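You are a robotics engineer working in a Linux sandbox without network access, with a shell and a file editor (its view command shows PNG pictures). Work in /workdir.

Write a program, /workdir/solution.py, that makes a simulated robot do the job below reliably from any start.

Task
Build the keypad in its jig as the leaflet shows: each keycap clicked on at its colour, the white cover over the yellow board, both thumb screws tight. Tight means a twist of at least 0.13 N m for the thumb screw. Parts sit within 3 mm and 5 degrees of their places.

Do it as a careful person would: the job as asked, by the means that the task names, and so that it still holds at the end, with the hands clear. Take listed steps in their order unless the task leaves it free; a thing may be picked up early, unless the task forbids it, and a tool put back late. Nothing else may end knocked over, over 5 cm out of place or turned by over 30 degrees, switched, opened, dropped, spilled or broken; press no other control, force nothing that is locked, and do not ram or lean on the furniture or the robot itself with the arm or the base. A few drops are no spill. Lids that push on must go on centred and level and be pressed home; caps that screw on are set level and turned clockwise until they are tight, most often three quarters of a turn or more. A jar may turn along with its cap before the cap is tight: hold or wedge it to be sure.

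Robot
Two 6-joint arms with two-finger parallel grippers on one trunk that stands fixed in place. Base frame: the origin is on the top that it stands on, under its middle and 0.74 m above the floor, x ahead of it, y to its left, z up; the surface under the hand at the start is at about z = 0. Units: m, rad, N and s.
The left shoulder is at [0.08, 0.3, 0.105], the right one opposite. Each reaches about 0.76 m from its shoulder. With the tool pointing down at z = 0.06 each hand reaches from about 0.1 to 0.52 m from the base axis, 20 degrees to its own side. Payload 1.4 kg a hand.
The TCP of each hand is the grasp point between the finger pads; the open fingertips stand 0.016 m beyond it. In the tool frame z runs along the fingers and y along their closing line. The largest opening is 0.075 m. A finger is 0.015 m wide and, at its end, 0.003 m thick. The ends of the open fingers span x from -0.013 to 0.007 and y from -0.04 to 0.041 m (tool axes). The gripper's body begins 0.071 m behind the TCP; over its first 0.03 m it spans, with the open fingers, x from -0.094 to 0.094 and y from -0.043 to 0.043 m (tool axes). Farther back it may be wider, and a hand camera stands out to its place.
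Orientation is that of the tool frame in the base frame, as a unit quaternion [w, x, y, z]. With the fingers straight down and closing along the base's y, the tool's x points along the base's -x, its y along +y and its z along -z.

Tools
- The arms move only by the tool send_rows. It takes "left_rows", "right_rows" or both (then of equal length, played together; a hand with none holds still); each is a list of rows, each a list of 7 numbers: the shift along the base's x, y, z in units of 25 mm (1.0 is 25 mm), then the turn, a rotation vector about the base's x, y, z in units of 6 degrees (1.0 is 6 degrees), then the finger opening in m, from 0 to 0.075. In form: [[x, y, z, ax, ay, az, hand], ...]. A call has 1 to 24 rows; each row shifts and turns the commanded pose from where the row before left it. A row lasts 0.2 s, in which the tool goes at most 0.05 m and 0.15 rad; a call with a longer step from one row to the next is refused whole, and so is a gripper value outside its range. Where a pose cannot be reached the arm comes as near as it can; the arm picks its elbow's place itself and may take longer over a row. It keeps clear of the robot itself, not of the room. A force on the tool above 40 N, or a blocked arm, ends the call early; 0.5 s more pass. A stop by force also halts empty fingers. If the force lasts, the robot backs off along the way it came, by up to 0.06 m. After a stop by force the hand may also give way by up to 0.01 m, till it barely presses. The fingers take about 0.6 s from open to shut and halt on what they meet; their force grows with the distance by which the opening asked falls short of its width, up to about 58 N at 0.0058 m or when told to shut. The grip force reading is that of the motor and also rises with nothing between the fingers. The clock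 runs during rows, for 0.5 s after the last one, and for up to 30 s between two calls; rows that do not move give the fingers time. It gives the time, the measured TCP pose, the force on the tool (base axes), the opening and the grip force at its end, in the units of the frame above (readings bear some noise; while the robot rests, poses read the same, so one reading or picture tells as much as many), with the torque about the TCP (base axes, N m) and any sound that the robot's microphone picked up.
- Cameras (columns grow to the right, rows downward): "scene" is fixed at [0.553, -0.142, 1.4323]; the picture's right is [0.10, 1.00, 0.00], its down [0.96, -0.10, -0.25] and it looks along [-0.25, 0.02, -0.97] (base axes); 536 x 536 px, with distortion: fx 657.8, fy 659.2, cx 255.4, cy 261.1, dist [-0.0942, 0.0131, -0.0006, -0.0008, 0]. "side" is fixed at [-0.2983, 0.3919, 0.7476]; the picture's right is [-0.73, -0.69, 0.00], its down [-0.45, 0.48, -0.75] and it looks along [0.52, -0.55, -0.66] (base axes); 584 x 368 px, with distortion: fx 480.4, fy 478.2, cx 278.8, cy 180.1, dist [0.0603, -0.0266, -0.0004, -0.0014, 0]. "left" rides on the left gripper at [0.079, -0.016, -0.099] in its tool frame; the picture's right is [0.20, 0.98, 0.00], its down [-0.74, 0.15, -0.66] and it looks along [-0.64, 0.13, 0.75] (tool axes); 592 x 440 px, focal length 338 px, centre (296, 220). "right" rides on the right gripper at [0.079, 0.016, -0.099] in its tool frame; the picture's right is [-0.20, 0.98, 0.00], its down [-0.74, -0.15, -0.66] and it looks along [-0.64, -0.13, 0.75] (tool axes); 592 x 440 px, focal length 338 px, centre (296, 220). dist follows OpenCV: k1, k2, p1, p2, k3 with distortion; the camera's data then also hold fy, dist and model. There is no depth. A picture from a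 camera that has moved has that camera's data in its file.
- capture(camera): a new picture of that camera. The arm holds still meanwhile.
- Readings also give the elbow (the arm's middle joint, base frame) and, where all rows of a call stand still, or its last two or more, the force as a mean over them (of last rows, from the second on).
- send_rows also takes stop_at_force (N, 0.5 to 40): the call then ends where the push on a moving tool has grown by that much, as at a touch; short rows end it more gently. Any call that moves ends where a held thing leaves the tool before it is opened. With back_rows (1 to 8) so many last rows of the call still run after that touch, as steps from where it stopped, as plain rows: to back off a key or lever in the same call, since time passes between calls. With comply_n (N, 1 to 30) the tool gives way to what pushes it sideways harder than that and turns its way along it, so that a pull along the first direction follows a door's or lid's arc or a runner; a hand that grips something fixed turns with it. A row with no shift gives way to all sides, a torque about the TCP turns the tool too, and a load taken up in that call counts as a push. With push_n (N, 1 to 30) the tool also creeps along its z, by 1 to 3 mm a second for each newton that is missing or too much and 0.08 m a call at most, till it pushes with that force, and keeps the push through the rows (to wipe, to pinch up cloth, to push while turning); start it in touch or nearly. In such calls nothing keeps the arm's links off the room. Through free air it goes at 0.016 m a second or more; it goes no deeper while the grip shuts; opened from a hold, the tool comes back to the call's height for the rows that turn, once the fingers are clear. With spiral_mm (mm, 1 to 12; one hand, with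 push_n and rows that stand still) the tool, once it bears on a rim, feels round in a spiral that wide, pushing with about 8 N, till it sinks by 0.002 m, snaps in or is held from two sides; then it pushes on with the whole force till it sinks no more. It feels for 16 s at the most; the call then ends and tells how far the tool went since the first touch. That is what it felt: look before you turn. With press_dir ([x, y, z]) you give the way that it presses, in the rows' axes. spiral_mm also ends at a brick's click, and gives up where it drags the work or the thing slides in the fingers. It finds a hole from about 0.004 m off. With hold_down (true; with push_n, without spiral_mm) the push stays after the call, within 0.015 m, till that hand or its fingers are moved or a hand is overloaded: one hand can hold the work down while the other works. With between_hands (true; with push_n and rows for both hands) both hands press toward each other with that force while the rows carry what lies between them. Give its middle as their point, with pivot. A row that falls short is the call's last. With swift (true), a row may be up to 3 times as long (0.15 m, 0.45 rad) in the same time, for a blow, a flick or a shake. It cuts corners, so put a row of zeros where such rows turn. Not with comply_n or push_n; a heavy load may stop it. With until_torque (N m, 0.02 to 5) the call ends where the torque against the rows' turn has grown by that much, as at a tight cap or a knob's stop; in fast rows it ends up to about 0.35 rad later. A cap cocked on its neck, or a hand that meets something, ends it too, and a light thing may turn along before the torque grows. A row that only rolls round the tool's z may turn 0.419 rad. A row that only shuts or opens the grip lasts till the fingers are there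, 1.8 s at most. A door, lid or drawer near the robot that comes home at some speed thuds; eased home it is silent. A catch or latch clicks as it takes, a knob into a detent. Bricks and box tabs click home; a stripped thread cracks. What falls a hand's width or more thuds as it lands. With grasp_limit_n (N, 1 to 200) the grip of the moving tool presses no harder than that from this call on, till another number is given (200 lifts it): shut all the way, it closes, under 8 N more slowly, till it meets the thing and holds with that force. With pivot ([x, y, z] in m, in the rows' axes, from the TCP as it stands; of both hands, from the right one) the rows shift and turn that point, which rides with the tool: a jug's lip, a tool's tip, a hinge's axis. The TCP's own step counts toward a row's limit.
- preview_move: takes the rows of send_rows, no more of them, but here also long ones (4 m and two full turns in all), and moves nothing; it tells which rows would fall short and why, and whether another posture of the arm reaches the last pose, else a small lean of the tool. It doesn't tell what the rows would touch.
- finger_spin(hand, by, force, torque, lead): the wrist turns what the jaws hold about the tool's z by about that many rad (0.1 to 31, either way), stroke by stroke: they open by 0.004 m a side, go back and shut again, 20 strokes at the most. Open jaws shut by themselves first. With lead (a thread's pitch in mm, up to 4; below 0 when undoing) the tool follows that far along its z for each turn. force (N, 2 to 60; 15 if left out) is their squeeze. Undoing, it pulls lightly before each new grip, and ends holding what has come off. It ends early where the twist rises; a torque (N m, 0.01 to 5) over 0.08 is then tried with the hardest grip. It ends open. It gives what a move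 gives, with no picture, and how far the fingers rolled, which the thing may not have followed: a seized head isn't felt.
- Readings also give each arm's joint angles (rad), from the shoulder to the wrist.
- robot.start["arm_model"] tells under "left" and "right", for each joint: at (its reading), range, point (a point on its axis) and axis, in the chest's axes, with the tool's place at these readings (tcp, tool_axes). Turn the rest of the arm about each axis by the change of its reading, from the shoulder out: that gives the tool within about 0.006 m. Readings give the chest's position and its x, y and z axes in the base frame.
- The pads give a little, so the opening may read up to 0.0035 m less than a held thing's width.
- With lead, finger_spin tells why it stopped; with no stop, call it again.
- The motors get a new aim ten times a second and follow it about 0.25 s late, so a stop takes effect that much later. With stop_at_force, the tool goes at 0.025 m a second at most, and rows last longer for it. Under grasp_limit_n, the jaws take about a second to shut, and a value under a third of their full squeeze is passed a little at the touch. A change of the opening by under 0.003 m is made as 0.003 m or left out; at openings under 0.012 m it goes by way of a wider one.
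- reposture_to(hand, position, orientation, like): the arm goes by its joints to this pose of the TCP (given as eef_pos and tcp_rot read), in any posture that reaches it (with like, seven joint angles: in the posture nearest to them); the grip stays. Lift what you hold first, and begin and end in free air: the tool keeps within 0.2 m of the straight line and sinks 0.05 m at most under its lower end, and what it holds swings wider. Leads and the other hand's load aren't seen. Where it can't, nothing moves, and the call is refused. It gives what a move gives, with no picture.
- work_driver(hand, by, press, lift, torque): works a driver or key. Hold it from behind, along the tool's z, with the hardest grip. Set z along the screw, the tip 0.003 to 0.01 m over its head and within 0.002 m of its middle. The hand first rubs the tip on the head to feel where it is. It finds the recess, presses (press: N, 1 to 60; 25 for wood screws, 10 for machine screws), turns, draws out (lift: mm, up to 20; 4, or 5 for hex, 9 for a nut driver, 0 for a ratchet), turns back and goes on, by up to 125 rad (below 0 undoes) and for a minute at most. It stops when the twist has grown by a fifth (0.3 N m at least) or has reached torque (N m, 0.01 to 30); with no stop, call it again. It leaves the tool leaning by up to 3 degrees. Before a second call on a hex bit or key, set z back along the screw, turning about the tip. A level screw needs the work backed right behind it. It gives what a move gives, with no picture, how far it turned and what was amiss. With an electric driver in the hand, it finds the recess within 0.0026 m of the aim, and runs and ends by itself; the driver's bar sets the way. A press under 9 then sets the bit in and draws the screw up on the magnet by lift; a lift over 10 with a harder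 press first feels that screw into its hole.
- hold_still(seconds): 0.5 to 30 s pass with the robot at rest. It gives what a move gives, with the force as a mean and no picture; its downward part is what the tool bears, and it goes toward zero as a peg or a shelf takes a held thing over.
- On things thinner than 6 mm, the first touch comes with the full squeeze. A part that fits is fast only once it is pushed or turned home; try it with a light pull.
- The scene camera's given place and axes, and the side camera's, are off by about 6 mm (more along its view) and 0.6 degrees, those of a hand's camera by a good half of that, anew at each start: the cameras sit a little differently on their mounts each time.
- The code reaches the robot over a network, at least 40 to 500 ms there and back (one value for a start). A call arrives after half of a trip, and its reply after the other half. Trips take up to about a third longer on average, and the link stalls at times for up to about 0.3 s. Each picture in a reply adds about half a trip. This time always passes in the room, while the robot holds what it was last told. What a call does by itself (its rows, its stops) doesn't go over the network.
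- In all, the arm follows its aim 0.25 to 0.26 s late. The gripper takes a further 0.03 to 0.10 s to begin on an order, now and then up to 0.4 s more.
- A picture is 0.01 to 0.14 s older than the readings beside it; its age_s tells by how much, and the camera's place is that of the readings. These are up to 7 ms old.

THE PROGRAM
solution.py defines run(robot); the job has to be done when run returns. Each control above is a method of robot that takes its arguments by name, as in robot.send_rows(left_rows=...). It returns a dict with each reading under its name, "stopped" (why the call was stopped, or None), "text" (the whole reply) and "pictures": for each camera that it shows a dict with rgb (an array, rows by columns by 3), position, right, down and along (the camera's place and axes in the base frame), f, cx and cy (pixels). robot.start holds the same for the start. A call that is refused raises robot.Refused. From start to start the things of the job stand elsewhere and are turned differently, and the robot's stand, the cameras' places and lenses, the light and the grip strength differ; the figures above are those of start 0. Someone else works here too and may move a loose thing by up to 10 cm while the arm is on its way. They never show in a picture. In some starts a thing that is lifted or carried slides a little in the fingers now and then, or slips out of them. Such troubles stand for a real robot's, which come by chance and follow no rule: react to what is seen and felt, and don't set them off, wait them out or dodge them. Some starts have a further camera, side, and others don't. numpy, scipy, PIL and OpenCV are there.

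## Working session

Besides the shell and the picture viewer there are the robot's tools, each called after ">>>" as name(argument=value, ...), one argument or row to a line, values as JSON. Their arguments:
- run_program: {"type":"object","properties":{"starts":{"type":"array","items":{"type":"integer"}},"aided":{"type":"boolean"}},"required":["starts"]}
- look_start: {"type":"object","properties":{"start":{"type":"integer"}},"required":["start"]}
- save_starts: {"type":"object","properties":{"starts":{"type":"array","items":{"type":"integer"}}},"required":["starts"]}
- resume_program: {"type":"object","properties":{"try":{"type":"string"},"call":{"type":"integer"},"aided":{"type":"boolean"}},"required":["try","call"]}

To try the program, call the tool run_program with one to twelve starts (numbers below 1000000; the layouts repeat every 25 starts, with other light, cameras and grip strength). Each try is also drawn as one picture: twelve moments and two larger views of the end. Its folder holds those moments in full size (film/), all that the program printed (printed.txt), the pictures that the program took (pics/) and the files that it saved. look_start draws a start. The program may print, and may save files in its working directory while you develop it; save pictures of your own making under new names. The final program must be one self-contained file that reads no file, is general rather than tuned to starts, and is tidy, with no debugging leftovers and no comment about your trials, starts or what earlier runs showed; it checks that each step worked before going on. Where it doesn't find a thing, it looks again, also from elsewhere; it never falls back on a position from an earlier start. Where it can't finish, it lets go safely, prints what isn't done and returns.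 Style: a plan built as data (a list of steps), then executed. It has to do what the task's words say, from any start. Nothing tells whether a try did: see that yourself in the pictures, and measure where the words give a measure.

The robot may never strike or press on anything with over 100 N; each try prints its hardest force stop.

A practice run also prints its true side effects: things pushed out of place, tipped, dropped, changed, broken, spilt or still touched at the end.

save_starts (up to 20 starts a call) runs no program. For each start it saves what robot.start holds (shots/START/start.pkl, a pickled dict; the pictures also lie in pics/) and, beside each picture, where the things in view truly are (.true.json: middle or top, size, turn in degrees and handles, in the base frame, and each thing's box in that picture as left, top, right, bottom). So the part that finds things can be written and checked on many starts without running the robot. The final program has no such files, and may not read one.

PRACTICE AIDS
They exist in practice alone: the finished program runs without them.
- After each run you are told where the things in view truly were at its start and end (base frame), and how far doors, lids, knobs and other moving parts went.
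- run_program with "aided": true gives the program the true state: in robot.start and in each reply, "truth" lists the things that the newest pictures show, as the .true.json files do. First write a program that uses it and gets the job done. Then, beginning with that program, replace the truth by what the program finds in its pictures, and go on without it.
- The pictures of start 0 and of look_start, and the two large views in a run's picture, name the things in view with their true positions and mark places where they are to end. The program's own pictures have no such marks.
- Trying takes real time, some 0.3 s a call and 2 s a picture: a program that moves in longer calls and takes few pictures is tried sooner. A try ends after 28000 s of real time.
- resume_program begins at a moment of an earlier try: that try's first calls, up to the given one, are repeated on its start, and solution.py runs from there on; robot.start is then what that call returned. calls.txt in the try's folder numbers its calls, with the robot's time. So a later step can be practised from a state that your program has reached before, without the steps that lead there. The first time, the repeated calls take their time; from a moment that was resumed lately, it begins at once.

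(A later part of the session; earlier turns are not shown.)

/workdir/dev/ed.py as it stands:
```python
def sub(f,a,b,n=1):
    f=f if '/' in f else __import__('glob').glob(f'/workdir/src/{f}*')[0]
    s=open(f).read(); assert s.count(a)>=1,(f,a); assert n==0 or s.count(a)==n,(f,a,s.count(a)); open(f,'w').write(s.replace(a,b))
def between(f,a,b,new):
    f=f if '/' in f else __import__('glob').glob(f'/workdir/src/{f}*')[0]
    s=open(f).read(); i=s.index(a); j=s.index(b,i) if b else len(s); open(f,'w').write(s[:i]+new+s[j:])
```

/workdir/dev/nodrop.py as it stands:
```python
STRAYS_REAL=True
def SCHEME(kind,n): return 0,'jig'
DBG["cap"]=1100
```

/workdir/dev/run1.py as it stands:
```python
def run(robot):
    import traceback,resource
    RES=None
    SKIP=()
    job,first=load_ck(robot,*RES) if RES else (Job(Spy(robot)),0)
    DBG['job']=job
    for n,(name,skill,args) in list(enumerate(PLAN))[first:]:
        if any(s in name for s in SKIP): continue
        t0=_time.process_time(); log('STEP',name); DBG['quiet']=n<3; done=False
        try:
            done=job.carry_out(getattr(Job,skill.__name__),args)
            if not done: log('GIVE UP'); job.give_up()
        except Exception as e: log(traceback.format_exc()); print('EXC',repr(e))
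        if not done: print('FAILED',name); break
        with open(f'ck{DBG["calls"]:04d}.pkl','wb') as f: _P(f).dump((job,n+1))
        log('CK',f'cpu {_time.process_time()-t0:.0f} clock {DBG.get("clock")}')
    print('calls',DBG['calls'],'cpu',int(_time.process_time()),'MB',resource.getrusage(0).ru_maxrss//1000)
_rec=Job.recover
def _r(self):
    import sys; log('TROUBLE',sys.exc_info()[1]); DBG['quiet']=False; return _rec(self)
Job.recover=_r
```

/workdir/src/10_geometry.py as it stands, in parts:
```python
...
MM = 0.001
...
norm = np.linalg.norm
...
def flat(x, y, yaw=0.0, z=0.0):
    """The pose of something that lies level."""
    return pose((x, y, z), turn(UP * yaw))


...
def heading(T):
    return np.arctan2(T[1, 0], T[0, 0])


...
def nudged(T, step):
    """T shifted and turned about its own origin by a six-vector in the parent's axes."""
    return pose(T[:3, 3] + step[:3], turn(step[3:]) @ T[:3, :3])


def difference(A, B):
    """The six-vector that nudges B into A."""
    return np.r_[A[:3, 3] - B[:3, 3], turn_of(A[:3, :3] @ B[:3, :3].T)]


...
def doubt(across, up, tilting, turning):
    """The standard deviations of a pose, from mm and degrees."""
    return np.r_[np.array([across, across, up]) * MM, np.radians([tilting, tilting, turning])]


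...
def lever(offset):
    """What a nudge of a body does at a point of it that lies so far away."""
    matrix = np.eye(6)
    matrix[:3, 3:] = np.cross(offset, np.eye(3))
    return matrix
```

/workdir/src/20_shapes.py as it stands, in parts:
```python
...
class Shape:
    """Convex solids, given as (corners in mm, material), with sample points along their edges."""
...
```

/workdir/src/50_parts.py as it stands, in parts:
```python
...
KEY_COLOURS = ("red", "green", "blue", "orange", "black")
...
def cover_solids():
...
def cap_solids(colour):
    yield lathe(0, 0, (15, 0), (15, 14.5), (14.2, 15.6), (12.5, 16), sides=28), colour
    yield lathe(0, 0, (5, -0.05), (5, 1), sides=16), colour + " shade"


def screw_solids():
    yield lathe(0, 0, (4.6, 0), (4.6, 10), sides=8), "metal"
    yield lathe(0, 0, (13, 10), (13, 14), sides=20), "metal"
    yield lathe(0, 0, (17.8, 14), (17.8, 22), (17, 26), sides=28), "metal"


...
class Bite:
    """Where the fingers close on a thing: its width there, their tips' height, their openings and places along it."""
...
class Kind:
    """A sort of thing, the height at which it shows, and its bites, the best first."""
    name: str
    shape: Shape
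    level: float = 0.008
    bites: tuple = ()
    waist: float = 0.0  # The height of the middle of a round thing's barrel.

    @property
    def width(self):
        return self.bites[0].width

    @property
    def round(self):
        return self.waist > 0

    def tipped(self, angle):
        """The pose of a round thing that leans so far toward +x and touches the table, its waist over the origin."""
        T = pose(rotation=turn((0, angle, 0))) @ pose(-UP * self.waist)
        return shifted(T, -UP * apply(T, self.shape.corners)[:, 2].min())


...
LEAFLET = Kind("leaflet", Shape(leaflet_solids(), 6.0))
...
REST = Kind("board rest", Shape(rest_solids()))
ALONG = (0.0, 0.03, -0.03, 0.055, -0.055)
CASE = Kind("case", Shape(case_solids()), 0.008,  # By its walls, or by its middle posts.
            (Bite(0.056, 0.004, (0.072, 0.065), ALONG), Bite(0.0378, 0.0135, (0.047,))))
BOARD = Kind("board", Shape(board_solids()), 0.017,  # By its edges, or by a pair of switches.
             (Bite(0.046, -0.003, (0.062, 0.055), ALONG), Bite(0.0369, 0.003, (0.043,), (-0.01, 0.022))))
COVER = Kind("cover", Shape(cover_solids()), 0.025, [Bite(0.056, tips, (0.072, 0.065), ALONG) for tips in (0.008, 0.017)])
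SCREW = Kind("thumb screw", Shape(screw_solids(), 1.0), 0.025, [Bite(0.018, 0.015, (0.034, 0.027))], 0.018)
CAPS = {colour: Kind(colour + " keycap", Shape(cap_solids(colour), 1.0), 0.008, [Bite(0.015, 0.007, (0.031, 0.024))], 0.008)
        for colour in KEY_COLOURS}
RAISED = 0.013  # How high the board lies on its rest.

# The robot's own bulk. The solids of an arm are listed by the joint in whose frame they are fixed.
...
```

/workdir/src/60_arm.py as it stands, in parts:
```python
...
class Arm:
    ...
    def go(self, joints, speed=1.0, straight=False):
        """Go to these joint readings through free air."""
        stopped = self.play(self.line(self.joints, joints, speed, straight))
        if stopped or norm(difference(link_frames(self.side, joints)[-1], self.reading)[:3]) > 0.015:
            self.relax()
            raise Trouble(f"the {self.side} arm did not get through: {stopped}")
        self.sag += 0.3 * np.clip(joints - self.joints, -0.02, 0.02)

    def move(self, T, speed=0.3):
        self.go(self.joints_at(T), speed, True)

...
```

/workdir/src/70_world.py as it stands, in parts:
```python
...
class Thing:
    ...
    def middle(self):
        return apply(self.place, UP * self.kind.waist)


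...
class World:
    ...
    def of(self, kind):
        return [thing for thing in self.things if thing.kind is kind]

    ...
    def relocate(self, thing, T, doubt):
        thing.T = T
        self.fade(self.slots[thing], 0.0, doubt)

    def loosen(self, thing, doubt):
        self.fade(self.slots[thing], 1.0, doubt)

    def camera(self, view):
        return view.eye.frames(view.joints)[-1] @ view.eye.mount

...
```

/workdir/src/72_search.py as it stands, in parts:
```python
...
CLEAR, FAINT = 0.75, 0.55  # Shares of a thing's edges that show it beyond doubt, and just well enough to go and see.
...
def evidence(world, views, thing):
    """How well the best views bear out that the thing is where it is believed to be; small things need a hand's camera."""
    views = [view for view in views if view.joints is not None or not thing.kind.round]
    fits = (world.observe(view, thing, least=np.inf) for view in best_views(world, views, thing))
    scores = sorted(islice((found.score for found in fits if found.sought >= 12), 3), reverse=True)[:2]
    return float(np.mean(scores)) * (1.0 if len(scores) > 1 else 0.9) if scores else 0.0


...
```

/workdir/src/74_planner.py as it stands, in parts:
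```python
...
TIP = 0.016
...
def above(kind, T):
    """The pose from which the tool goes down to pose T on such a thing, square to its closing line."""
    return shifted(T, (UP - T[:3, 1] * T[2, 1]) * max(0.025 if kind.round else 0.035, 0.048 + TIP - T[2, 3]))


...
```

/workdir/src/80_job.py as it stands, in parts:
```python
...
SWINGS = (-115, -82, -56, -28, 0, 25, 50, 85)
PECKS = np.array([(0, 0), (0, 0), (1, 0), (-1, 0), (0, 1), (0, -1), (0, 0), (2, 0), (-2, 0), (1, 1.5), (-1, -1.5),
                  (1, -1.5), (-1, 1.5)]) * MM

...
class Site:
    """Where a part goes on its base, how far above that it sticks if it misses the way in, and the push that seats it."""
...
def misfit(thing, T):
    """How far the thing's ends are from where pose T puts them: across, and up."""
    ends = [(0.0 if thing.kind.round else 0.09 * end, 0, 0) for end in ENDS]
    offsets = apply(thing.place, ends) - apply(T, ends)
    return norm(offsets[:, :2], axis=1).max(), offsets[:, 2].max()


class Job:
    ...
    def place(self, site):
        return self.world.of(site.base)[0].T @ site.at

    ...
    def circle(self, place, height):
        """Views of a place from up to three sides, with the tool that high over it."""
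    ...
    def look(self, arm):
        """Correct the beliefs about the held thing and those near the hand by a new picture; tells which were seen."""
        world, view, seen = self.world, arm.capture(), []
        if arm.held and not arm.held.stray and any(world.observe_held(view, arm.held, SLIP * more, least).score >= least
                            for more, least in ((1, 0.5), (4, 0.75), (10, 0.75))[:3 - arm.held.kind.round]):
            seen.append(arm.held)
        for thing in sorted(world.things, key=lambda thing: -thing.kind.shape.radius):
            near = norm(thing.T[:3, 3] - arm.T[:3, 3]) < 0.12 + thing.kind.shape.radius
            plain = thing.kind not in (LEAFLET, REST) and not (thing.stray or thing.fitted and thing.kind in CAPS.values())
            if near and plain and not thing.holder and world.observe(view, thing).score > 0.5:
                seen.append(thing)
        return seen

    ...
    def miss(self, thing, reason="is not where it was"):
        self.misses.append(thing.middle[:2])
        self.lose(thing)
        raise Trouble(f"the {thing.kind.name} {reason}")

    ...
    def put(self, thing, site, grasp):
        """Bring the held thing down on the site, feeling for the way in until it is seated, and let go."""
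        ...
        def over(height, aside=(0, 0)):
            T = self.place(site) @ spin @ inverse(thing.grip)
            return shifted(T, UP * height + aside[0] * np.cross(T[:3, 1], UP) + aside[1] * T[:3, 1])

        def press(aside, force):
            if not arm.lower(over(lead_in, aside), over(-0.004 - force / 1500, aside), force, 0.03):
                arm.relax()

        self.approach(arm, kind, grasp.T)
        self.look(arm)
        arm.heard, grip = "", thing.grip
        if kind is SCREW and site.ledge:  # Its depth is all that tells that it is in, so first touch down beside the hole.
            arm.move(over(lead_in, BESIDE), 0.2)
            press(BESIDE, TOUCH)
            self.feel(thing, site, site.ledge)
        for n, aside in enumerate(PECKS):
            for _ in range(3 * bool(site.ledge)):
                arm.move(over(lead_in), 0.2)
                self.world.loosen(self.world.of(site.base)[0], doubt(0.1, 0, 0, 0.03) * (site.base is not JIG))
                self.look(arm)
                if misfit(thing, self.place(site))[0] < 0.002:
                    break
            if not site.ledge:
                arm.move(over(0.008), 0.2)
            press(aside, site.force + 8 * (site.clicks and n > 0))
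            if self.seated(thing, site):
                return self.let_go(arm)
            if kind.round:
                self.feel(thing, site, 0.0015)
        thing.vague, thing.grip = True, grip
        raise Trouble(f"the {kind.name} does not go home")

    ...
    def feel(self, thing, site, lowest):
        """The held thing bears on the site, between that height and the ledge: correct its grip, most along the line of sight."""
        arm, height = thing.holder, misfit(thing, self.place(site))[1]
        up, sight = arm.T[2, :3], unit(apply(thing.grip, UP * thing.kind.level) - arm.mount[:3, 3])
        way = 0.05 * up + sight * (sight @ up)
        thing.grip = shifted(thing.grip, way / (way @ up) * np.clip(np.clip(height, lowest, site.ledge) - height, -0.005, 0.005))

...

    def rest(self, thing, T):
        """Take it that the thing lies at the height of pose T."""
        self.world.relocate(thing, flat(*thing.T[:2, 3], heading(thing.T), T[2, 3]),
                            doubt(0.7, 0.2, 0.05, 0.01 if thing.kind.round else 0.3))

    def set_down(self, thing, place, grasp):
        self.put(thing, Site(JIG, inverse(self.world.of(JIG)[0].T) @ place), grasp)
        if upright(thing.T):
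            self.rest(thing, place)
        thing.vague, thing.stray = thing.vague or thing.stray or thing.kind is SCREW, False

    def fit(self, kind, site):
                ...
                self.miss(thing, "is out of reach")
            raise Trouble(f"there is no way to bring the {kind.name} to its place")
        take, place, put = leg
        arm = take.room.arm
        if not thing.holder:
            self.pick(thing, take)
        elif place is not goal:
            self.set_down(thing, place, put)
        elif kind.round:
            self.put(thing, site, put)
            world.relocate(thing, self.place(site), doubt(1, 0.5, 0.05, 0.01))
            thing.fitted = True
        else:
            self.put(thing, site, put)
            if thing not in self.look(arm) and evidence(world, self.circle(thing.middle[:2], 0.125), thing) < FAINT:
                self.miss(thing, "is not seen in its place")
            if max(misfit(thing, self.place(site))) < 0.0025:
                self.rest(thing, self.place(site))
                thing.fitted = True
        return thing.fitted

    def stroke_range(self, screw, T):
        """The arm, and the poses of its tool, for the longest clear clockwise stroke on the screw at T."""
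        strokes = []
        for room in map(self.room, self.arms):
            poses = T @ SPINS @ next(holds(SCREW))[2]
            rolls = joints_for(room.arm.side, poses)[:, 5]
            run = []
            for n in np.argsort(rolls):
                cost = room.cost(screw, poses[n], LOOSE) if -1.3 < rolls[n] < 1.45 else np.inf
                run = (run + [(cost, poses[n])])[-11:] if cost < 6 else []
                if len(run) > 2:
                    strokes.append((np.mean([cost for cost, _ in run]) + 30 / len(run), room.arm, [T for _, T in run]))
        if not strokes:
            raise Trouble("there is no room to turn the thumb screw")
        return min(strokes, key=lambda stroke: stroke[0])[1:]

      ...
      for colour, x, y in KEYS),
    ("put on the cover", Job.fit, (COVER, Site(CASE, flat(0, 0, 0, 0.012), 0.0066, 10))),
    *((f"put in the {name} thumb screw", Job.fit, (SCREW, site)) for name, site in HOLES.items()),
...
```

```bash
cd /workdir/dev; cat > _e.py <<'E'
from ed import *
sub('60','''        self.sag += 0.3 * np.clip(joints - self.joints, -0.02, 0.02)
''','''        self.sag = np.clip(self.sag + 0.3 * np.clip(joints - self.joints, -0.02, 0.02), -0.016, 0.016)
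''')
sub('50','''    waist: float = 0.0  # The height of the middle of a round thing's barrel.
''','''    waist: float = 0.0  # The height of the middle of a round thing's barrel.
    hover: float = 0.035  # From how far above the tool comes straight down with it, or to it.
''')
sub('50','''COVER = Kind("cover", Shape(cover_solids()), 0.025, [Bite(0.056, tips, (0.072, 0.065), ALONG) for tips in (0.008, 0.017)])
SCREW = Kind("thumb screw", Shape(screw_solids(), 1.0), 0.025, [Bite(0.018, 0.015, (0.034, 0.027))], 0.018)
CAPS = {colour: Kind(colour + " keycap", Shape(cap_solids(colour), 1.0), 0.008, [Bite(0.015, 0.007, (0.031, 0.024))], 0.008)
        for colour in KEY_COLOURS}
''','''COVER = Kind("cover", Shape(cover_solids()), 0.025,
             [Bite(0.056, tips, (0.072, 0.065), ALONG) for tips in (0.008, 0.017)], hover=0.05)
SCREW = Kind("thumb screw", Shape(screw_solids(), 1.0), 0.025, [Bite(0.018, 0.015, (0.034, 0.027))], 0.018, 0.025)
CAPS = {colour: Kind(colour + " keycap", Shape(cap_solids(colour), 1.0), 0.008,
                     [Bite(0.015, 0.007, (0.031, 0.024))], 0.008, 0.025) for colour in KEY_COLOURS}
''')
sub('74','max(0.025 if kind.round else 0.035, 0.048 + TIP - T[2, 3])','max(kind.hover, 0.048 + TIP - T[2, 3])')
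sub('70','''    def camera(self, view):''','''    def attach(self, thing, base, T, doubt):
        """Put the thing at T, to follow what is learnt about its base from now on."""
        own, shared, link = self.slots[thing], self.slots[base], lever(T[:3, 3] - base.T[:3, 3])
        thing.T = T
        self.cov[own] = link @ self.cov[shared]
        self.cov[:, own] = self.cov[:, shared] @ link.T
        self.loosen(thing, doubt)

    def camera(self, view):''')
sub('80','''        for thing in sorted(world.things, key=lambda thing: -thing.kind.shape.radius):
            near = norm(thing.T[:3, 3] - arm.T[:3, 3]) < 0.12 + thing.kind.shape.radius
            plain = thing.kind not in (LEAFLET, REST) and not (thing.stray or thing.fitted and thing.kind in CAPS.values())
''','''        screened = arm.held and not arm.held.kind.round  # Too little shows of what is fitted under a long part.
        for thing in sorted(world.things, key=lambda thing: -thing.kind.shape.radius):
            near = norm(thing.T[:3, 3] - arm.T[:3, 3]) < 0.12 + thing.kind.shape.radius
            buried = thing.fitted and (screened or thing.kind in (CASE, *CAPS.values()))
            plain = thing.kind not in (LEAFLET, REST) and not (thing.stray or buried)
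''')
sub('80','''            self.feel(thing, site, site.ledge)
        for n, aside in enumerate(PECKS):
''','''            self.feel(thing, site, site.ledge)
        elif site.ledge and not kind.round:  # Line it up while it is still clear of all that stands on the base.
            arm.move(over(kind.hover - 0.01), 0.2)
            self.look(arm)
        for n, aside in enumerate(PECKS):
''')
sub('80','''                arm.move(over(0.008), 0.2)
            press(''','''                arm.move(over(0.008), 0.2)
            elif misfit(thing, self.place(site))[0] > 0.005:
                break
            press(''')
sub('80','''        thing.vague, thing.grip = True, grip
''','''        thing.vague, thing.grip = True, grip if kind.round else thing.grip
        arm.move(above(kind, arm.T), 0.2)
''')
between('80','''        elif kind.round:
            self.put(thing, site, put)''','''    def stroke_range''','''        else:
            self.put(thing, site, put)
            self.confirm(thing, site, arm)
        return thing.fitted

    def confirm(self, thing, site, arm):
        """Count the thing as fitted, on its base; a long part has to be seen there once the hand is off it."""
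        world, T = self.world, self.place(site)
        if not thing.kind.round:
            if thing not in self.look(arm) and evidence(world, self.circle(thing.middle[:2], 0.125), thing) < FAINT:
                self.miss(thing, "is not seen in its place")
            T = self.place(site)
            if max(misfit(thing, T)) > 0.0028:
                return
            T = nudged(T, difference(thing.T, T) * (0.5, 0.5, 0, 0, 0, 0.5))
        world.attach(thing, world.of(site.base)[0], T, doubt(1, 0.5, 0.05, 0.01) if thing.kind.round else doubt(0.7, 0.2, 0.05, 0.3))
        thing.fitted = True

''')
sub('80','''    def rest(self, thing, T):
        """Take it that the thing lies at the height of pose T."""
        self.world.relocate(thing, flat(*thing.T[:2, 3], heading(thing.T), T[2, 3]),
                            doubt(0.7, 0.2, 0.05, 0.01 if thing.kind.round else 0.3))

''','')
sub('80','''            self.rest(thing, place)
''','''            self.world.relocate(thing, flat(*thing.T[:2, 3], heading(thing.T), place[2, 3]),
                                doubt(0.7, 0.2, 0.05, 0.01 if thing.kind.round else 0.3))
''')
sub('80','(COVER, Site(CASE, flat(0, 0, 0, 0.012), 0.0066, 10))','(COVER, Site(BOARD, flat(0, 0, 0, -0.006), 0.008, 10))')
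sub('80','''(1, 1.5), (-1, -1.5),
                  (1, -1.5), (-1, 1.5)]) * MM''','''(1, 1.5), (-1, -1.5),
                  (1, -1.5), (-1, 1.5), (0, 2.2), (0, -2.2)]) * MM''')
E
python3 _e.py; cd ..; dev/mk.sh dev/debug.py dev/trace.py dev/nodrop.py dev/drop.py dev/run1.py; cd dev; (time python3 tp.py $(seq 0 24)) 2>&1 | tail -40 | cut -c1-200
```

```text
0 14s r11 | r11
1 11s NO black keycap | l11 | r11
2 19s cover: L c0.7 l-10>0.7(400,540,150) L c0.2>0.7 | thumb: R c1.2>1.2(220,0,0) L c0.0>0.3 | r11 | l11
3 22s thumb: R c0.2>0.2(250,0,0) L c0.0>0.3 | l11 | l11
4 23s l11 | l11
5 23s thumb: R c4.4 l-36>4.7 | l11 | l11
6 11s r11 | r11
7 12s r11 | r11
8 20s l11 | l11
9 29s cover: L c1.4 l-20>1.4(220,-30,120) L c0.0>0.6 | l11 | l11
10 15s cover: L c0.3 l-10>0.3(190,-120,90) R c0.3 l10>1.1 | r11 | r11
11 16s l11 | l11
12 23s l11 | l11
13 20s l11 | l11
14 21s l11 | l11
15 24s thumb: L c3.7 l-28>4.1 | l11 | l11
16 11s case: FAIL(254,85,92) | board: FAIL(-100,-133,79) | red k: FAIL(174,343,0) | red k: FAIL(393,178,0) | green: FAIL(227,289,0) | green: FAIL(328,353,0) | blue : FAIL(187,305,0) | blue : FAIL(376,
17 16s green: R c3.0 l28>5.3 | l11 | r11
18 11s green: R c4.3 l28>4.9 | r11 | r11
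19 19s l11 | l11
20 19s l11 | l11
21 25s l6 | l4
22 20s l11 | l11
23 23s l11 | l11
24 25s l11 | l11

real	7m52.845s
user	7m51.531s
sys	0m0.929s
```

>>> run_program(
  starts=[222,224,200,305,308,309,310,302,303,313,317,321],
  aided=true,
)

```text
start 222: the program ran to its end; ended at 1080 s after 518 calls; force stops 0; side effects: none; picture: runs/043_start222/film.png
truly, at the start (base frame, m): grey keypad case middle [0.245, 0.137, 0.016], turned -89.0 degrees; yellow keypad board middle [0.216, 0.402, 0.019], turned -85.0 degrees; white keypad cover middle [0.472, 0.524, 0.011], turned 176.0 degrees; red keycap middle [0.124, -0.128, 0.008], turned 85.0 degrees; red keycap middle [0.336, 0.01, 0.008], turned 102.0 degrees; green keycap middle [0.125, 0.086, 0.008], turned -85.0 degrees; green keycap middle [0.34, -0.115, 0.008], turned -91.0 degrees; blue keycap middle [0.34, -0.25, 0.008], turned 110.0 degrees; blue keycap middle [0.194, -0.041, 0.008], turned -75.0 degrees; orange keycap middle [0.307, -0.061, 0.008], turned -85.0 degrees; orange keycap middle [0.275, -0.278, 0.008], turned -138.0 degrees; black keycap middle [0.135, -0.03, 0.008], turned -93.0 degrees; black keycap middle [0.469, -0.15, 0.008], turned 146.0 degrees; thumb screw middle [0.509, -0.085, 0.013], turned -79.0 degrees; thumb screw middle [0.404, -0.013, 0.013], turned -50.0 degrees; leaflet middle [0.553, 0.2, 0.133], turned -89.0 degrees
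truly, at the end (base frame, m): grey keypad case middle [0.335, 0.163, 0.024], turned -90.0 degrees; yellow keypad board middle [0.335, 0.17, 0.032], turned -90.0 degrees; white keypad cover middle [0.335, 0.169, 0.031], turned -90.0 degrees; red keycap middle [0.347, 0.244, 0.04], turned 55.0 degrees; red keycap middle [0.322, 0.244, 0.04], turned 148.0 degrees; green keycap middle [0.322, 0.212, 0.04], turned -70.0 degrees; green keycap middle [0.347, 0.212, 0.04], turned 45.0 degrees; blue keycap middle [0.347, 0.18, 0.04], turned -145.0 degrees; blue keycap middle [0.322, 0.18, 0.04], turned -60.0 degrees; orange keycap middle [0.323, 0.148, 0.04], turned -25.0 degrees; orange keycap middle [0.348, 0.148, 0.04], turned -2.0 degrees; black keycap middle [0.323, 0.116, 0.04], turned -77.0 degrees; black keycap middle [0.348, 0.116, 0.04], turned 146.0 degrees; thumb screw middle [0.335, 0.063, 0.046], turned -147.0 degrees; thumb screw middle [0.334, 0.275, 0.046], turned -65.0 degrees; board rest middle [0.216, 0.403, 0.007], turned -85.0 degrees
Trouble: the red keycap is not where it was
calls 518 cpu 81 MB 187

start 224: the program ran to its end; ended at 1206 s after 525 calls; force stops 0; side effects: none; picture: runs/043_start224/film.png
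truly, at the start (base frame, m): grey keypad case middle [0.214, 0.161, 0.016], turned -100.0 degrees; yellow keypad board middle [0.149, 0.461, 0.019], turned -71.0 degrees; white keypad cover middle [0.48, 0.465, 0.011], turned 84.0 degrees; red keycap middle [0.26, -0.136, 0.008], turned -101.0 degrees; red keycap middle [0.356, -0.052, 0.008], turned -81.0 degrees; green keycap middle [0.288, -0.017, 0.008], turned -55.0 degrees; green keycap middle [0.259, -0.094, 0.008], turned -103.0 degrees; blue keycap middle [0.425, -0.3, 0.008], turned 173.0 degrees; blue keycap middle [0.062, -0.05, 0.008], turned 79.0 degrees; orange keycap middle [0.3, -0.078, 0.008], turned -54.0 degrees; orange keycap middle [0.249, -0.288, 0.008], turned 126.0 degrees; black keycap middle [0.161, -0.054, 0.008], turned 21.0 degrees; black keycap middle [0.345, -0.136, 0.008], turned 7.0 degrees; thumb screw middle [0.426, -0.101, 0.017], turned -110.0 degrees; thumb screw middle [0.411, -0.142, 0.017], turned -110.0 degrees; screw block middle [0.419, -0.121, 0.007], turned -110.0 degrees
truly, at the end (base frame, m): grey keypad case middle [0.334, 0.163, 0.024], turned -90.0 degrees; yellow keypad board middle [0.334, 0.17, 0.032], turned -90.0 degrees; white keypad cover middle [0.335, 0.17, 0.031], turned -90.0 degrees; red keycap middle [0.347, 0.244, 0.04], turned -146.0 degrees; red keycap middle [0.322, 0.244, 0.04], turned -142.0 degrees; green keycap middle [0.322, 0.212, 0.04], turned -70.0 degrees; green keycap middle [0.347, 0.212, 0.04], turned 62.0 degrees; blue keycap middle [0.347, 0.18, 0.04], turned -52.0 degrees; blue keycap middle [0.322, 0.18, 0.04], turned 48.0 degrees; orange keycap middle [0.322, 0.148, 0.04], turned -143.0 degrees; orange keycap middle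 [0.347, 0.148, 0.04], turned -100.0 degrees; black keycap middle [0.321, 0.116, 0.04], turned 36.0 degrees; black keycap middle [0.346, 0.116, 0.04], turned -39.0 degrees; thumb screw middle [0.334, 0.276, 0.046], turned -43.0 degrees; thumb screw middle [0.334, 0.064, 0.046], turned -117.0 degrees; board rest middle [0.149, 0.461, 0.007], turned -71.0 degrees
calls 525 cpu 78 MB 178

start 200: the program ran to its end; ended at 1045 s after 443 calls; force stops 0; side effects: none; picture: runs/043_start200/film.png
truly, at the start (base frame, m): grey keypad case middle [0.152, -0.003, 0.016], turned 98.0 degrees; yellow keypad board middle [0.274, 0.174, 0.019], turned -94.0 degrees; white keypad cover middle [0.471, 0.225, 0.011], turned 29.0 degrees; red keycap middle [0.161, -0.446, 0.008], turned -144.0 degrees; red keycap middle [0.241, -0.195, 0.008], turned -109.0 degrees; green keycap middle [0.301, -0.306, 0.008], turned -171.0 degrees; green keycap middle [0.229, -0.357, 0.008], turned -108.0 degrees; blue keycap middle [0.228, -0.473, 0.008], turned 93.0 degrees; blue keycap middle [0.336, -0.391, 0.008], turned -92.0 degrees; orange keycap middle [0.237, -0.293, 0.008], turned 78.0 degrees; orange keycap middle [0.275, -0.534, 0.008], turned 47.0 degrees; black keycap middle [0.239, -0.396, 0.008], turned 169.0 degrees; black keycap middle [0.201, -0.437, 0.008], turned 121.0 degrees; thumb screw middle [0.412, -0.399, 0.017], turned -105.0 degrees; thumb screw middle [0.401, -0.441, 0.017], turned -105.0 degrees; board rest middle [0.274, 0.174, 0.007], turned -94.0 degrees
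truly, at the end (base frame, m): grey keypad case middle [0.335, -0.137, 0.024], turned -90.0 degrees; yellow keypad board middle [0.335, -0.131, 0.032], turned -90.0 degrees; white keypad cover middle [0.335, -0.13, 0.031], turned -90.0 degrees; red keycap middle [0.347, -0.057, 0.04], turned -70.0 degrees; red keycap middle [0.322, -0.057, 0.04], turned -96.0 degrees; green keycap middle [0.322, -0.089, 0.04], turned -82.0 degrees; green keycap middle [0.347, -0.089, 0.04], turned -49.0 degrees; blue keycap middle [0.347, -0.121, 0.04], turned 153.0 degrees; blue keycap middle [0.322, -0.121, 0.04], turned 13.0 degrees; orange keycap middle [0.322, -0.153, 0.04], turned 167.0 degrees; orange keycap middle [0.347, -0.153, 0.04], turned 106.0 degrees; black keycap middle [0.322, -0.185, 0.04], turned -72.0 degrees; black keycap middle [0.347, -0.185, 0.04], turned 151.0 degrees; thumb screw middle [0.335, -0.025, 0.046], turned -47.0 degrees; thumb screw middle [0.335, -0.237, 0.046], turned -108.0 degrees; screw block middle [0.408, -0.42, 0.007], turned -104.0 degrees
calls 443 cpu 56 MB 193

start 305: the program ran to its end; ended at 1039 s after 484 calls; force stops 0; side effects: none; picture: runs/043_start305/film.png
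truly, at the start (base frame, m): grey keypad case middle [0.186, 0.192, 0.016], turned -106.0 degrees; yellow keypad board middle [0.179, 0.452, 0.019], turned -88.0 degrees; white keypad cover middle [0.491, 0.464, 0.011], turned 12.0 degrees; red keycap middle [0.274, -0.224, 0.008], turned -147.0 degrees; red keycap middle [0.222, 0.001, 0.008], turned -81.0 degrees; green keycap middle [0.393, 0.009, 0.008], turned 72.0 degrees; green keycap middle [0.262, -0.166, 0.008], turned -122.0 degrees; blue keycap middle [0.336, -0.272, 0.008], turned 50.0 degrees; blue keycap middle [0.122, -0.05, 0.008], turned 63.0 degrees; orange keycap middle [0.331, -0.075, 0.008], turned -157.0 degrees; orange keycap middle [0.079, -0.171, 0.008], turned 112.0 degrees; black keycap middle [0.269, -0.106, 0.008], turned -117.0 degrees; black keycap middle [0.32, -0.179, 0.008], turned -49.0 degrees; thumb screw middle [0.531, -0.089, 0.013], turned -169.0 degrees; thumb screw middle [0.385, -0.172, 0.017], turned -90.0 degrees; screw block middle [0.385, -0.15, 0.007], turned -90.0 degrees
truly, at the end (base frame, m): grey keypad case middle [0.335, 0.113, 0.024], turned -90.0 degrees; yellow keypad board middle [0.335, 0.119, 0.032], turned -90.0 degrees; white keypad cover middle [0.335, 0.12, 0.031], turned -90.0 degrees; red keycap middle [0.347, 0.193, 0.04], turned -57.0 degrees; red keycap middle [0.322, 0.193, 0.04], turned -36.0 degrees; green keycap middle [0.322, 0.161, 0.04], turned -2.0 degrees; green keycap middle [0.347, 0.161, 0.04], turned -61.0 degrees; blue keycap middle [0.347, 0.129, 0.04], turned 66.0 degrees; blue keycap middle [0.322, 0.129, 0.04], turned 78.0 degrees; orange keycap middle [0.322, 0.097, 0.04], turned -66.0 degrees; orange keycap middle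 [0.347, 0.097, 0.04], turned -8.0 degrees; black keycap middle [0.322, 0.065, 0.04], turned -11.0 degrees; black keycap middle [0.347, 0.065, 0.04], turned -79.0 degrees; thumb screw middle [0.334, 0.226, 0.046], turned 176.0 degrees; thumb screw middle [0.335, 0.014, 0.046], turned -169.0 degrees; board rest middle [0.179, 0.452, 0.007], turned -88.0 degrees
calls 484 cpu 74 MB 179

start 308: the program ran to its end; ended at 1242 s after 486 calls; force stops 0; side effects: none; picture: runs/043_start308/film.png
truly, at the start (base frame, m): grey keypad case middle [0.206, 0.216, 0.016], turned 100.0 degrees; yellow keypad board middle [0.219, 0.473, 0.019], turned -125.0 degrees; white keypad cover middle [0.406, 0.473, 0.011], turned -67.0 degrees; red keycap middle [0.153, -0.095, 0.008], turned -95.0 degrees; red keycap middle [0.27, 0.042, 0.008], turned 46.0 degrees; green keycap middle [0.173, -0.012, 0.008], turned -97.0 degrees; green keycap middle [0.195, -0.142, 0.008], turned -62.0 degrees; blue keycap middle [0.272, -0.286, 0.008], turned 58.0 degrees; blue keycap middle [0.289, -0.157, 0.008], turned 15.0 degrees; orange keycap middle [0.333, -0.098, 0.008], turned -74.0 degrees; orange keycap middle [0.261, -0.211, 0.008], turned 106.0 degrees; black keycap middle [0.311, 0.001, 0.008], turned -82.0 degrees; black keycap middle [0.271, -0.097, 0.008], turned 51.0 degrees; thumb screw middle [0.45, 0.08, 0.013], turned -55.0 degrees; thumb screw middle [0.452, 0.001, 0.013], turned 107.0 degrees; leaflet middle [0.595, 0.172, 0.133], turned -91.0 degrees
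truly, at the end (base frame, m): grey keypad case middle [0.334, 0.163, 0.024], turned -90.0 degrees; yellow keypad board middle [0.334, 0.17, 0.032], turned -90.0 degrees; white keypad cover middle [0.335, 0.17, 0.031], turned -90.0 degrees; red keycap middle [0.347, 0.244, 0.04], turned -95.0 degrees; red keycap middle [0.322, 0.244, 0.04], turned 30.0 degrees; green keycap middle [0.322, 0.212, 0.04], turned -81.0 degrees; green keycap middle [0.347, 0.212, 0.04], turned -76.0 degrees; blue keycap middle [0.347, 0.18, 0.04], turned -166.0 degrees; blue keycap middle [0.322, 0.18, 0.04], turned -121.0 degrees; orange keycap middle [0.322, 0.148, 0.04], turned 17.0 degrees; orange keycap middle [0.347, 0.148, 0.04], turned -149.0 degrees; black keycap middle [0.322, 0.116, 0.04], turned -67.0 degrees; black keycap middle [0.347, 0.116, 0.04], turned 21.0 degrees; thumb screw middle [0.334, 0.276, 0.046], turned 81.0 degrees; thumb screw middle [0.334, 0.064, 0.046], turned 117.0 degrees; board rest middle [0.219, 0.473, 0.007], turned -125.0 degrees
calls 486 cpu 73 MB 172

start 309: the program ran to its end; ended at 1269 s after 553 calls; force stops 0; side effects: none; picture: runs/043_start309/film.png
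truly, at the start (base frame, m): grey keypad case middle [0.194, 0.182, 0.016], turned 107.0 degrees; yellow keypad board middle [0.207, 0.515, 0.019], turned -59.0 degrees; white keypad cover middle [0.526, 0.533, 0.011], turned -149.0 degrees; red keycap middle [0.156, -0.128, 0.008], turned -21.0 degrees; red keycap middle [0.251, 0.007, 0.008], turned -132.0 degrees; green keycap middle [0.164, -0.019, 0.008], turned 58.0 degrees; green keycap middle [0.192, -0.083, 0.008], turned -130.0 degrees; blue keycap middle [0.195, -0.219, 0.008], turned -109.0 degrees; blue keycap middle [0.287, -0.19, 0.008], turned 13.0 degrees; orange keycap middle [0.445, -0.076, 0.008], turned 43.0 degrees; orange keycap middle [0.224, -0.181, 0.008], turned -6.0 degrees; black keycap middle [0.34, -0.089, 0.008], turned 124.0 degrees; black keycap middle [0.407, -0.23, 0.008], turned 10.0 degrees; thumb screw middle [0.336, -0.031, 0.013], turned 175.0 degrees; thumb screw middle [0.542, -0.09, 0.013], turned -131.0 degrees; leaflet middle [0.509, 0.188, 0.133], turned -87.0 degrees
truly, at the end (base frame, m): grey keypad case middle [0.334, 0.163, 0.024], turned -90.0 degrees; yellow keypad board middle [0.335, 0.169, 0.032], turned -90.0 degrees; white keypad cover middle [0.335, 0.17, 0.031], turned -90.0 degrees; red keycap middle [0.347, 0.243, 0.04], turned -157.0 degrees; red keycap middle [0.322, 0.243, 0.04], turned -72.0 degrees; green keycap middle [0.322, 0.211, 0.04], turned 59.0 degrees; green keycap middle [0.347, 0.211, 0.04], turned -40.0 degrees; blue keycap middle [0.347, 0.179, 0.04], turned 12.0 degrees; blue keycap middle [0.322, 0.179, 0.04], turned -92.0 degrees; orange keycap middle [0.322, 0.147, 0.04], turned 42.0 degrees; orange keycap middle [0.347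, 0.147, 0.04], turned 85.0 degrees; black keycap middle [0.322, 0.115, 0.04], turned 110.0 degrees; black keycap middle [0.347, 0.115, 0.04], turned 97.0 degrees; thumb screw middle [0.334, 0.276, 0.046], turned -158.0 degrees; thumb screw middle [0.334, 0.064, 0.046], turned 89.0 degrees; board rest middle [0.207, 0.515, 0.007], turned -59.0 degrees
calls 553 cpu 87 MB 189

start 310: the program ran to its end; ended at 1180 s after 517 calls; force stops 0; side effects: none; picture: runs/043_start310/film.png
truly, at the start (base frame, m): grey keypad case middle [0.161, -0.107, 0.016], turned 109.0 degrees; yellow keypad board middle [0.262, 0.185, 0.019], turned -65.0 degrees; white keypad cover middle [0.467, 0.094, 0.011], turned 150.0 degrees; red keycap middle [0.135, -0.513, 0.008], turned -32.0 degrees; red keycap middle [0.268, -0.27, 0.008], turned -155.0 degrees; green keycap middle [0.251, -0.336, 0.008], turned -22.0 degrees; green keycap middle [0.256, -0.452, 0.008], turned 102.0 degrees; blue keycap middle [0.425, -0.58, 0.008], turned -116.0 degrees; blue keycap middle [0.205, -0.383, 0.008], turned 115.0 degrees; orange keycap middle [0.329, -0.398, 0.008], turned -15.0 degrees; orange keycap middle [0.28, -0.59, 0.008], turned 143.0 degrees; black keycap middle [0.156, -0.307, 0.008], turned -117.0 degrees; black keycap middle [0.373, -0.488, 0.008], turned 103.0 degrees; thumb screw middle [0.397, -0.308, 0.017], turned -99.0 degrees; thumb screw middle [0.39, -0.352, 0.017], turned -99.0 degrees; board rest middle [0.262, 0.185, 0.007], turned -65.0 degrees
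truly, at the end (base frame, m): grey keypad case middle [0.335, -0.137, 0.024], turned -90.0 degrees; yellow keypad board middle [0.335, -0.131, 0.032], turned -90.0 degrees; white keypad cover middle [0.335, -0.131, 0.031], turned -90.0 degrees; red keycap middle [0.347, -0.057, 0.04], turned 57.0 degrees; red keycap middle [0.322, -0.057, 0.04], turned -155.0 degrees; green keycap middle [0.323, -0.089, 0.04], turned 83.0 degrees; green keycap middle [0.348, -0.089, 0.04], turned 162.0 degrees; blue keycap middle [0.348, -0.121, 0.04], turned 4.0 degrees; blue keycap middle [0.323, -0.121, 0.04], turned 85.0 degrees; orange keycap middle [0.323, -0.153, 0.04], turned 90.0 degrees; orange keycap middle [0.348, -0.153, 0.04], turned -142.0 degrees; black keycap middle [0.323, -0.185, 0.04], turned -163.0 degrees; black keycap middle [0.348, -0.185, 0.04], turned 132.0 degrees; thumb screw middle [0.334, -0.024, 0.046], turned -58.0 degrees; thumb screw middle [0.335, -0.236, 0.046], turned -109.0 degrees; screw block middle [0.395, -0.33, 0.007], turned -99.0 degrees
Trouble: the board does not go home
calls 517 cpu 68 MB 197

start 302: the program ran to its end; ended at 1157 s after 527 calls; force stops 0; side effects: none; picture: runs/043_start302/film.png
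truly, at the start (base frame, m): grey keypad case middle [0.158, 0.092, 0.016], turned -81.0 degrees; yellow keypad board middle [0.242, 0.36, 0.019], turned -96.0 degrees; white keypad cover middle [0.499, 0.341, 0.011], turned 158.0 degrees; red keycap middle [0.235, -0.154, 0.008], turned -179.0 degrees; red keycap middle [0.365, -0.093, 0.008], turned -102.0 degrees; green keycap middle [0.262, -0.025, 0.008], turned -97.0 degrees; green keycap middle [0.299, -0.225, 0.008], turned -15.0 degrees; blue keycap middle [0.238, -0.245, 0.008], turned -120.0 degrees; blue keycap middle [0.205, -0.1, 0.008], turned -179.0 degrees; orange keycap middle [0.263, -0.118, 0.008], turned -115.0 degrees; orange keycap middle [0.171, -0.381, 0.008], turned -149.0 degrees; black keycap middle [0.273, -0.174, 0.008], turned -167.0 degrees; black keycap middle [0.183, -0.173, 0.008], turned -75.0 degrees; thumb screw middle [0.386, -0.223, 0.017], turned -96.0 degrees; thumb screw middle [0.382, -0.267, 0.017], turned -96.0 degrees; screw block middle [0.384, -0.245, 0.007], turned -96.0 degrees
truly, at the end (base frame, m): grey keypad case middle [0.335, 0.063, 0.024], turned -90.0 degrees; yellow keypad board middle [0.335, 0.069, 0.032], turned -90.0 degrees; white keypad cover middle [0.334, 0.07, 0.031], turned -90.0 degrees; red keycap middle [0.347, 0.143, 0.04], turned 166.0 degrees; red keycap middle [0.322, 0.143, 0.04], turned -117.0 degrees; green keycap middle [0.322, 0.111, 0.04], turned -143.0 degrees; green keycap middle [0.347, 0.111, 0.04], turned -16.0 degrees; blue keycap middle [0.347, 0.079, 0.04], turned -104.0 degrees; blue keycap middle [0.322, 0.079, 0.04], turned -105.0 degrees; orange keycap middle [0.322, 0.047, 0.04], turned 139.0 degrees; orange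 keycap middle [0.347, 0.047, 0.04], turned -74.0 degrees; black keycap middle [0.322, 0.015, 0.04], turned 103.0 degrees; black keycap middle [0.347, 0.015, 0.04], turned -166.0 degrees; thumb screw middle [0.334, 0.176, 0.046], turned -34.0 degrees; thumb screw middle [0.335, -0.036, 0.046], turned -57.0 degrees; board rest middle [0.242, 0.36, 0.007], turned -96.0 degrees
Trouble: the case slipped out of the fingers
calls 527 cpu 89 MB 175

start 303: the program ran to its end; ended at 1068 s after 540 calls; force stops 0; side effects: none; picture: runs/043_start303/film.png
truly, at the start (base frame, m): grey keypad case middle [0.234, 0.172, 0.016], turned -92.0 degrees; yellow keypad board middle [0.237, 0.449, 0.019], turned -119.0 degrees; white keypad cover middle [0.461, 0.549, 0.011], turned 32.0 degrees; red keycap middle [0.28, -0.227, 0.008], turned -9.0 degrees; red keycap middle [0.356, -0.015, 0.008], turned 10.0 degrees; green keycap middle [0.169, 0.076, 0.008], turned -54.0 degrees; green keycap middle [0.284, -0.117, 0.008], turned 125.0 degrees; blue keycap middle [0.378, -0.183, 0.008], turned 89.0 degrees; blue keycap middle [0.176, -0.071, 0.008], turned -88.0 degrees; orange keycap middle [0.392, 0.024, 0.008], turned -122.0 degrees; orange keycap middle [0.208, -0.193, 0.008], turned 24.0 degrees; black keycap middle [0.231, -0.112, 0.008], turned -87.0 degrees; black keycap middle [0.337, -0.261, 0.008], turned 104.0 degrees; thumb screw middle [0.509, -0.124, 0.013], turned -97.0 degrees; thumb screw middle [0.458, -0.076, 0.013], turned -175.0 degrees; leaflet middle [0.586, 0.165, 0.133], turned -89.0 degrees
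truly, at the end (base frame, m): grey keypad case middle [0.334, 0.164, 0.024], turned -90.0 degrees; yellow keypad board middle [0.334, 0.17, 0.032], turned -90.0 degrees; white keypad cover middle [0.334, 0.17, 0.031], turned -90.0 degrees; red keycap middle [0.347, 0.244, 0.04], turned 80.0 degrees; red keycap middle [0.322, 0.244, 0.04], turned 145.0 degrees; green keycap middle [0.322, 0.212, 0.04], turned -54.0 degrees; green keycap middle [0.347, 0.212, 0.04], turned -174.0 degrees; blue keycap middle [0.347, 0.18, 0.04], turned -152.0 degrees; blue keycap middle [0.322, 0.18, 0.04], turned -74.0 degrees; orange keycap middle [0.322, 0.148, 0.04], turned 179.0 degrees; orange keycap middle [0.347, 0.148, 0.04], turned 128.0 degrees; black keycap middle [0.322, 0.116, 0.04], turned -179.0 degrees; black keycap middle [0.347, 0.116, 0.04], turned 179.0 degrees; thumb screw middle [0.335, 0.064, 0.046], turned -113.0 degrees; thumb screw middle [0.334, 0.276, 0.046], turned 141.0 degrees; board rest middle [0.237, 0.449, 0.007], turned -119.0 degrees
Trouble: the cover is not where it was
calls 540 cpu 86 MB 190

start 313: the program ran to its end; ended at 1145 s after 553 calls; force stops 0; side effects: none; picture: runs/043_start313/film.png
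truly, at the start (base frame, m): grey keypad case middle [0.219, 0.215, 0.016], turned -78.0 degrees; yellow keypad board middle [0.182, 0.496, 0.019], turned -67.0 degrees; white keypad cover middle [0.468, 0.428, 0.011], turned -12.0 degrees; red keycap middle [0.115, -0.081, 0.008], turned -154.0 degrees; red keycap middle [0.357, -0.03, 0.008], turned -70.0 degrees; green keycap middle [0.251, -0.014, 0.008], turned 179.0 degrees; green keycap middle [0.19, -0.039, 0.008], turned -88.0 degrees; blue keycap middle [0.25, -0.209, 0.008], turned -177.0 degrees; blue keycap middle [0.335, -0.143, 0.008], turned -85.0 degrees; orange keycap middle [0.212, -0.003, 0.008], turned 60.0 degrees; orange keycap middle [0.239, -0.262, 0.008], turned -51.0 degrees; black keycap middle [0.291, -0.085, 0.008], turned -56.0 degrees; black keycap middle [0.438, -0.207, 0.008], turned -58.0 degrees; thumb screw middle [0.409, -0.061, 0.017], turned -75.0 degrees; thumb screw middle [0.421, -0.104, 0.017], turned -75.0 degrees; screw block middle [0.415, -0.082, 0.007], turned -75.0 degrees
truly, at the end (base frame, m): grey keypad case middle [0.335, 0.163, 0.024], turned -90.0 degrees; yellow keypad board middle [0.335, 0.169, 0.032], turned -90.0 degrees; white keypad cover middle [0.335, 0.17, 0.031], turned -90.0 degrees; red keycap middle [0.348, 0.243, 0.04], turned 176.0 degrees; red keycap middle [0.323, 0.243, 0.04], turned 35.0 degrees; green keycap middle [0.323, 0.211, 0.04], turned -180.0 degrees; green keycap middle [0.348, 0.211, 0.04], turned 2.0 degrees; blue keycap middle [0.348, 0.179, 0.04], turned -86.0 degrees; blue keycap middle [0.323, 0.179, 0.04], turned 140.0 degrees; orange keycap middle [0.323, 0.147, 0.04], turned 61.0 degrees; orange keycap middle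 [0.348, 0.147, 0.04], turned 13.0 degrees; black keycap middle [0.323, 0.115, 0.04], turned 19.0 degrees; black keycap middle [0.348, 0.115, 0.04], turned -57.0 degrees; thumb screw middle [0.335, 0.275, 0.046], turned 118.0 degrees; thumb screw middle [0.335, 0.063, 0.046], turned -89.0 degrees; board rest middle [0.182, 0.496, 0.007], turned -67.0 degrees
Trouble: the orange keycap slipped out of the fingers
Trouble: the cover slipped out of the fingers
calls 553 cpu 92 MB 182

start 317: the program ran to its end; ended at 1417 s after 695 calls; force stops 0; side effects: none; picture: runs/043_start317/film.png
truly, at the start (base frame, m): grey keypad case middle [0.102, 0.15, 0.016], turned -17.0 degrees; yellow keypad board middle [0.209, 0.406, 0.019], turned -57.0 degrees; white keypad cover middle [0.425, 0.437, 0.011], turned 140.0 degrees; red keycap middle [0.127, -0.161, 0.008], turned -81.0 degrees; red keycap middle [0.126, -0.023, 0.008], turned 74.0 degrees; green keycap middle [0.083, -0.004, 0.008], turned -177.0 degrees; green keycap middle [0.291, -0.08, 0.008], turned 49.0 degrees; blue keycap middle [0.308, -0.266, 0.008], turned 149.0 degrees; blue keycap middle [0.176, -0.202, 0.008], turned -127.0 degrees; orange keycap middle [0.209, -0.144, 0.008], turned 41.0 degrees; orange keycap middle [0.03, -0.158, 0.008], turned 166.0 degrees; black keycap middle [0.174, -0.122, 0.008], turned -169.0 degrees; black keycap middle [0.136, -0.118, 0.008], turned -162.0 degrees; thumb screw middle [0.194, -0.034, 0.013], turned -50.0 degrees; thumb screw middle [0.344, -0.201, 0.017], turned -92.0 degrees; screw block middle [0.345, -0.179, 0.007], turned -92.0 degrees
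truly, at the end (base frame, m): grey keypad case middle [0.284, 0.113, 0.024], turned -90.0 degrees; yellow keypad board middle [0.229, -0.053, 0.012], turned 99.0 degrees; white keypad cover middle [0.425, 0.437, 0.011], turned 140.0 degrees; red keycap middle [0.226, -0.128, 0.016], turned 78.0 degrees; red keycap middle [0.25, -0.125, 0.023], turned -53.0 degrees; green keycap middle [0.374, 0.177, 0.008], turned -140.0 degrees; green keycap middle [0.246, -0.093, 0.023], turned 149.0 degrees; blue keycap middle [0.308, -0.266, 0.008], turned 149.0 degrees; blue keycap middle [0.176, -0.202, 0.008], turned -127.0 degrees; orange keycap middle [0.209, -0.144, 0.008], turned 41.0 degrees; orange keycap middle [0.03, -0.158, 0.008], turned 166.0 degrees; black keycap middle [0.174, -0.122, 0.008], turned -169.0 degrees; black keycap middle [0.136, -0.118, 0.008], turned -162.0 degrees; thumb screw middle [0.164, -0.031, 0.009], turned -67.0 degrees; thumb screw middle [0.344, -0.201, 0.017], turned -92.0 degrees; board rest middle [0.209, 0.406, 0.007], turned -57.0 degrees
Trouble: the green keycap does not go home
Trouble: the green keycap is not where it was
Trouble: the green keycap does not go home
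Trouble: the green keycap does not go home
Trouble: the green keycap does not go home
Trouble: the green keycap does not go home
FAILED click on a green keycap
calls 695 cpu 126 MB 183

start 321: the program ran to its end; ended at 1529 s after 699 calls; force stops 0; side effects: none; picture: runs/043_start321/film.png
truly, at the start (base frame, m): grey keypad case middle [0.206, 0.117, 0.016], turned 102.0 degrees; yellow keypad board middle [0.234, 0.484, 0.019], turned -95.0 degrees; white keypad cover middle [0.45, 0.583, 0.011], turned -144.0 degrees; red keycap middle [0.277, -0.159, 0.008], turned 168.0 degrees; red keycap middle [0.361, -0.088, 0.008], turned -33.0 degrees; green keycap middle [0.323, -0.015, 0.008], turned -65.0 degrees; green keycap middle [0.229, -0.126, 0.008], turned 40.0 degrees; blue keycap middle [0.236, -0.198, 0.008], turned 162.0 degrees; blue keycap middle [0.218, -0.055, 0.008], turned -69.0 degrees; orange keycap middle [0.297, -0.12, 0.008], turned -65.0 degrees; orange keycap middle [0.165, -0.289, 0.008], turned -36.0 degrees; black keycap middle [0.275, -0.065, 0.008], turned 50.0 degrees; black keycap middle [0.345, -0.196, 0.008], turned -59.0 degrees; thumb screw middle [0.442, -0.098, 0.017], turned -78.0 degrees; thumb screw middle [0.451, -0.141, 0.017], turned -78.0 degrees; leaflet middle [0.5, 0.207, 0.133], turned -92.0 degrees
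truly, at the end (base frame, m): grey keypad case middle [0.335, 0.163, 0.024], turned -90.0 degrees; yellow keypad board middle [0.335, 0.17, 0.032], turned -90.0 degrees; white keypad cover middle [0.335, 0.169, 0.031], turned -90.0 degrees; red keycap middle [0.347, 0.244, 0.04], turned -101.0 degrees; red keycap middle [0.322, 0.244, 0.04], turned 42.0 degrees; green keycap middle [0.322, 0.212, 0.04], turned -79.0 degrees; green keycap middle [0.347, 0.212, 0.04], turned 123.0 degrees; blue keycap middle [0.347, 0.18, 0.04], turned -109.0 degrees; blue keycap middle [0.322, 0.18, 0.04], turned -69.0 degrees; orange keycap middle [0.322, 0.148, 0.04], turned -81.0 degrees; orange keycap middle [0.347, 0.148, 0.04], turned 113.0 degrees; black keycap middle [0.322, 0.116, 0.04], turned 81.0 degrees; black keycap middle [0.347, 0.116, 0.04], turned 16.0 degrees; thumb screw middle [0.334, 0.275, 0.046], turned 137.0 degrees; thumb screw middle [0.335, 0.063, 0.046], turned -89.0 degrees; board rest middle [0.234, 0.484, 0.007], turned -95.0 degrees
Trouble: the board slipped out of the fingers
Trouble: the green keycap is not where it was
calls 699 cpu 110 MB 182
```

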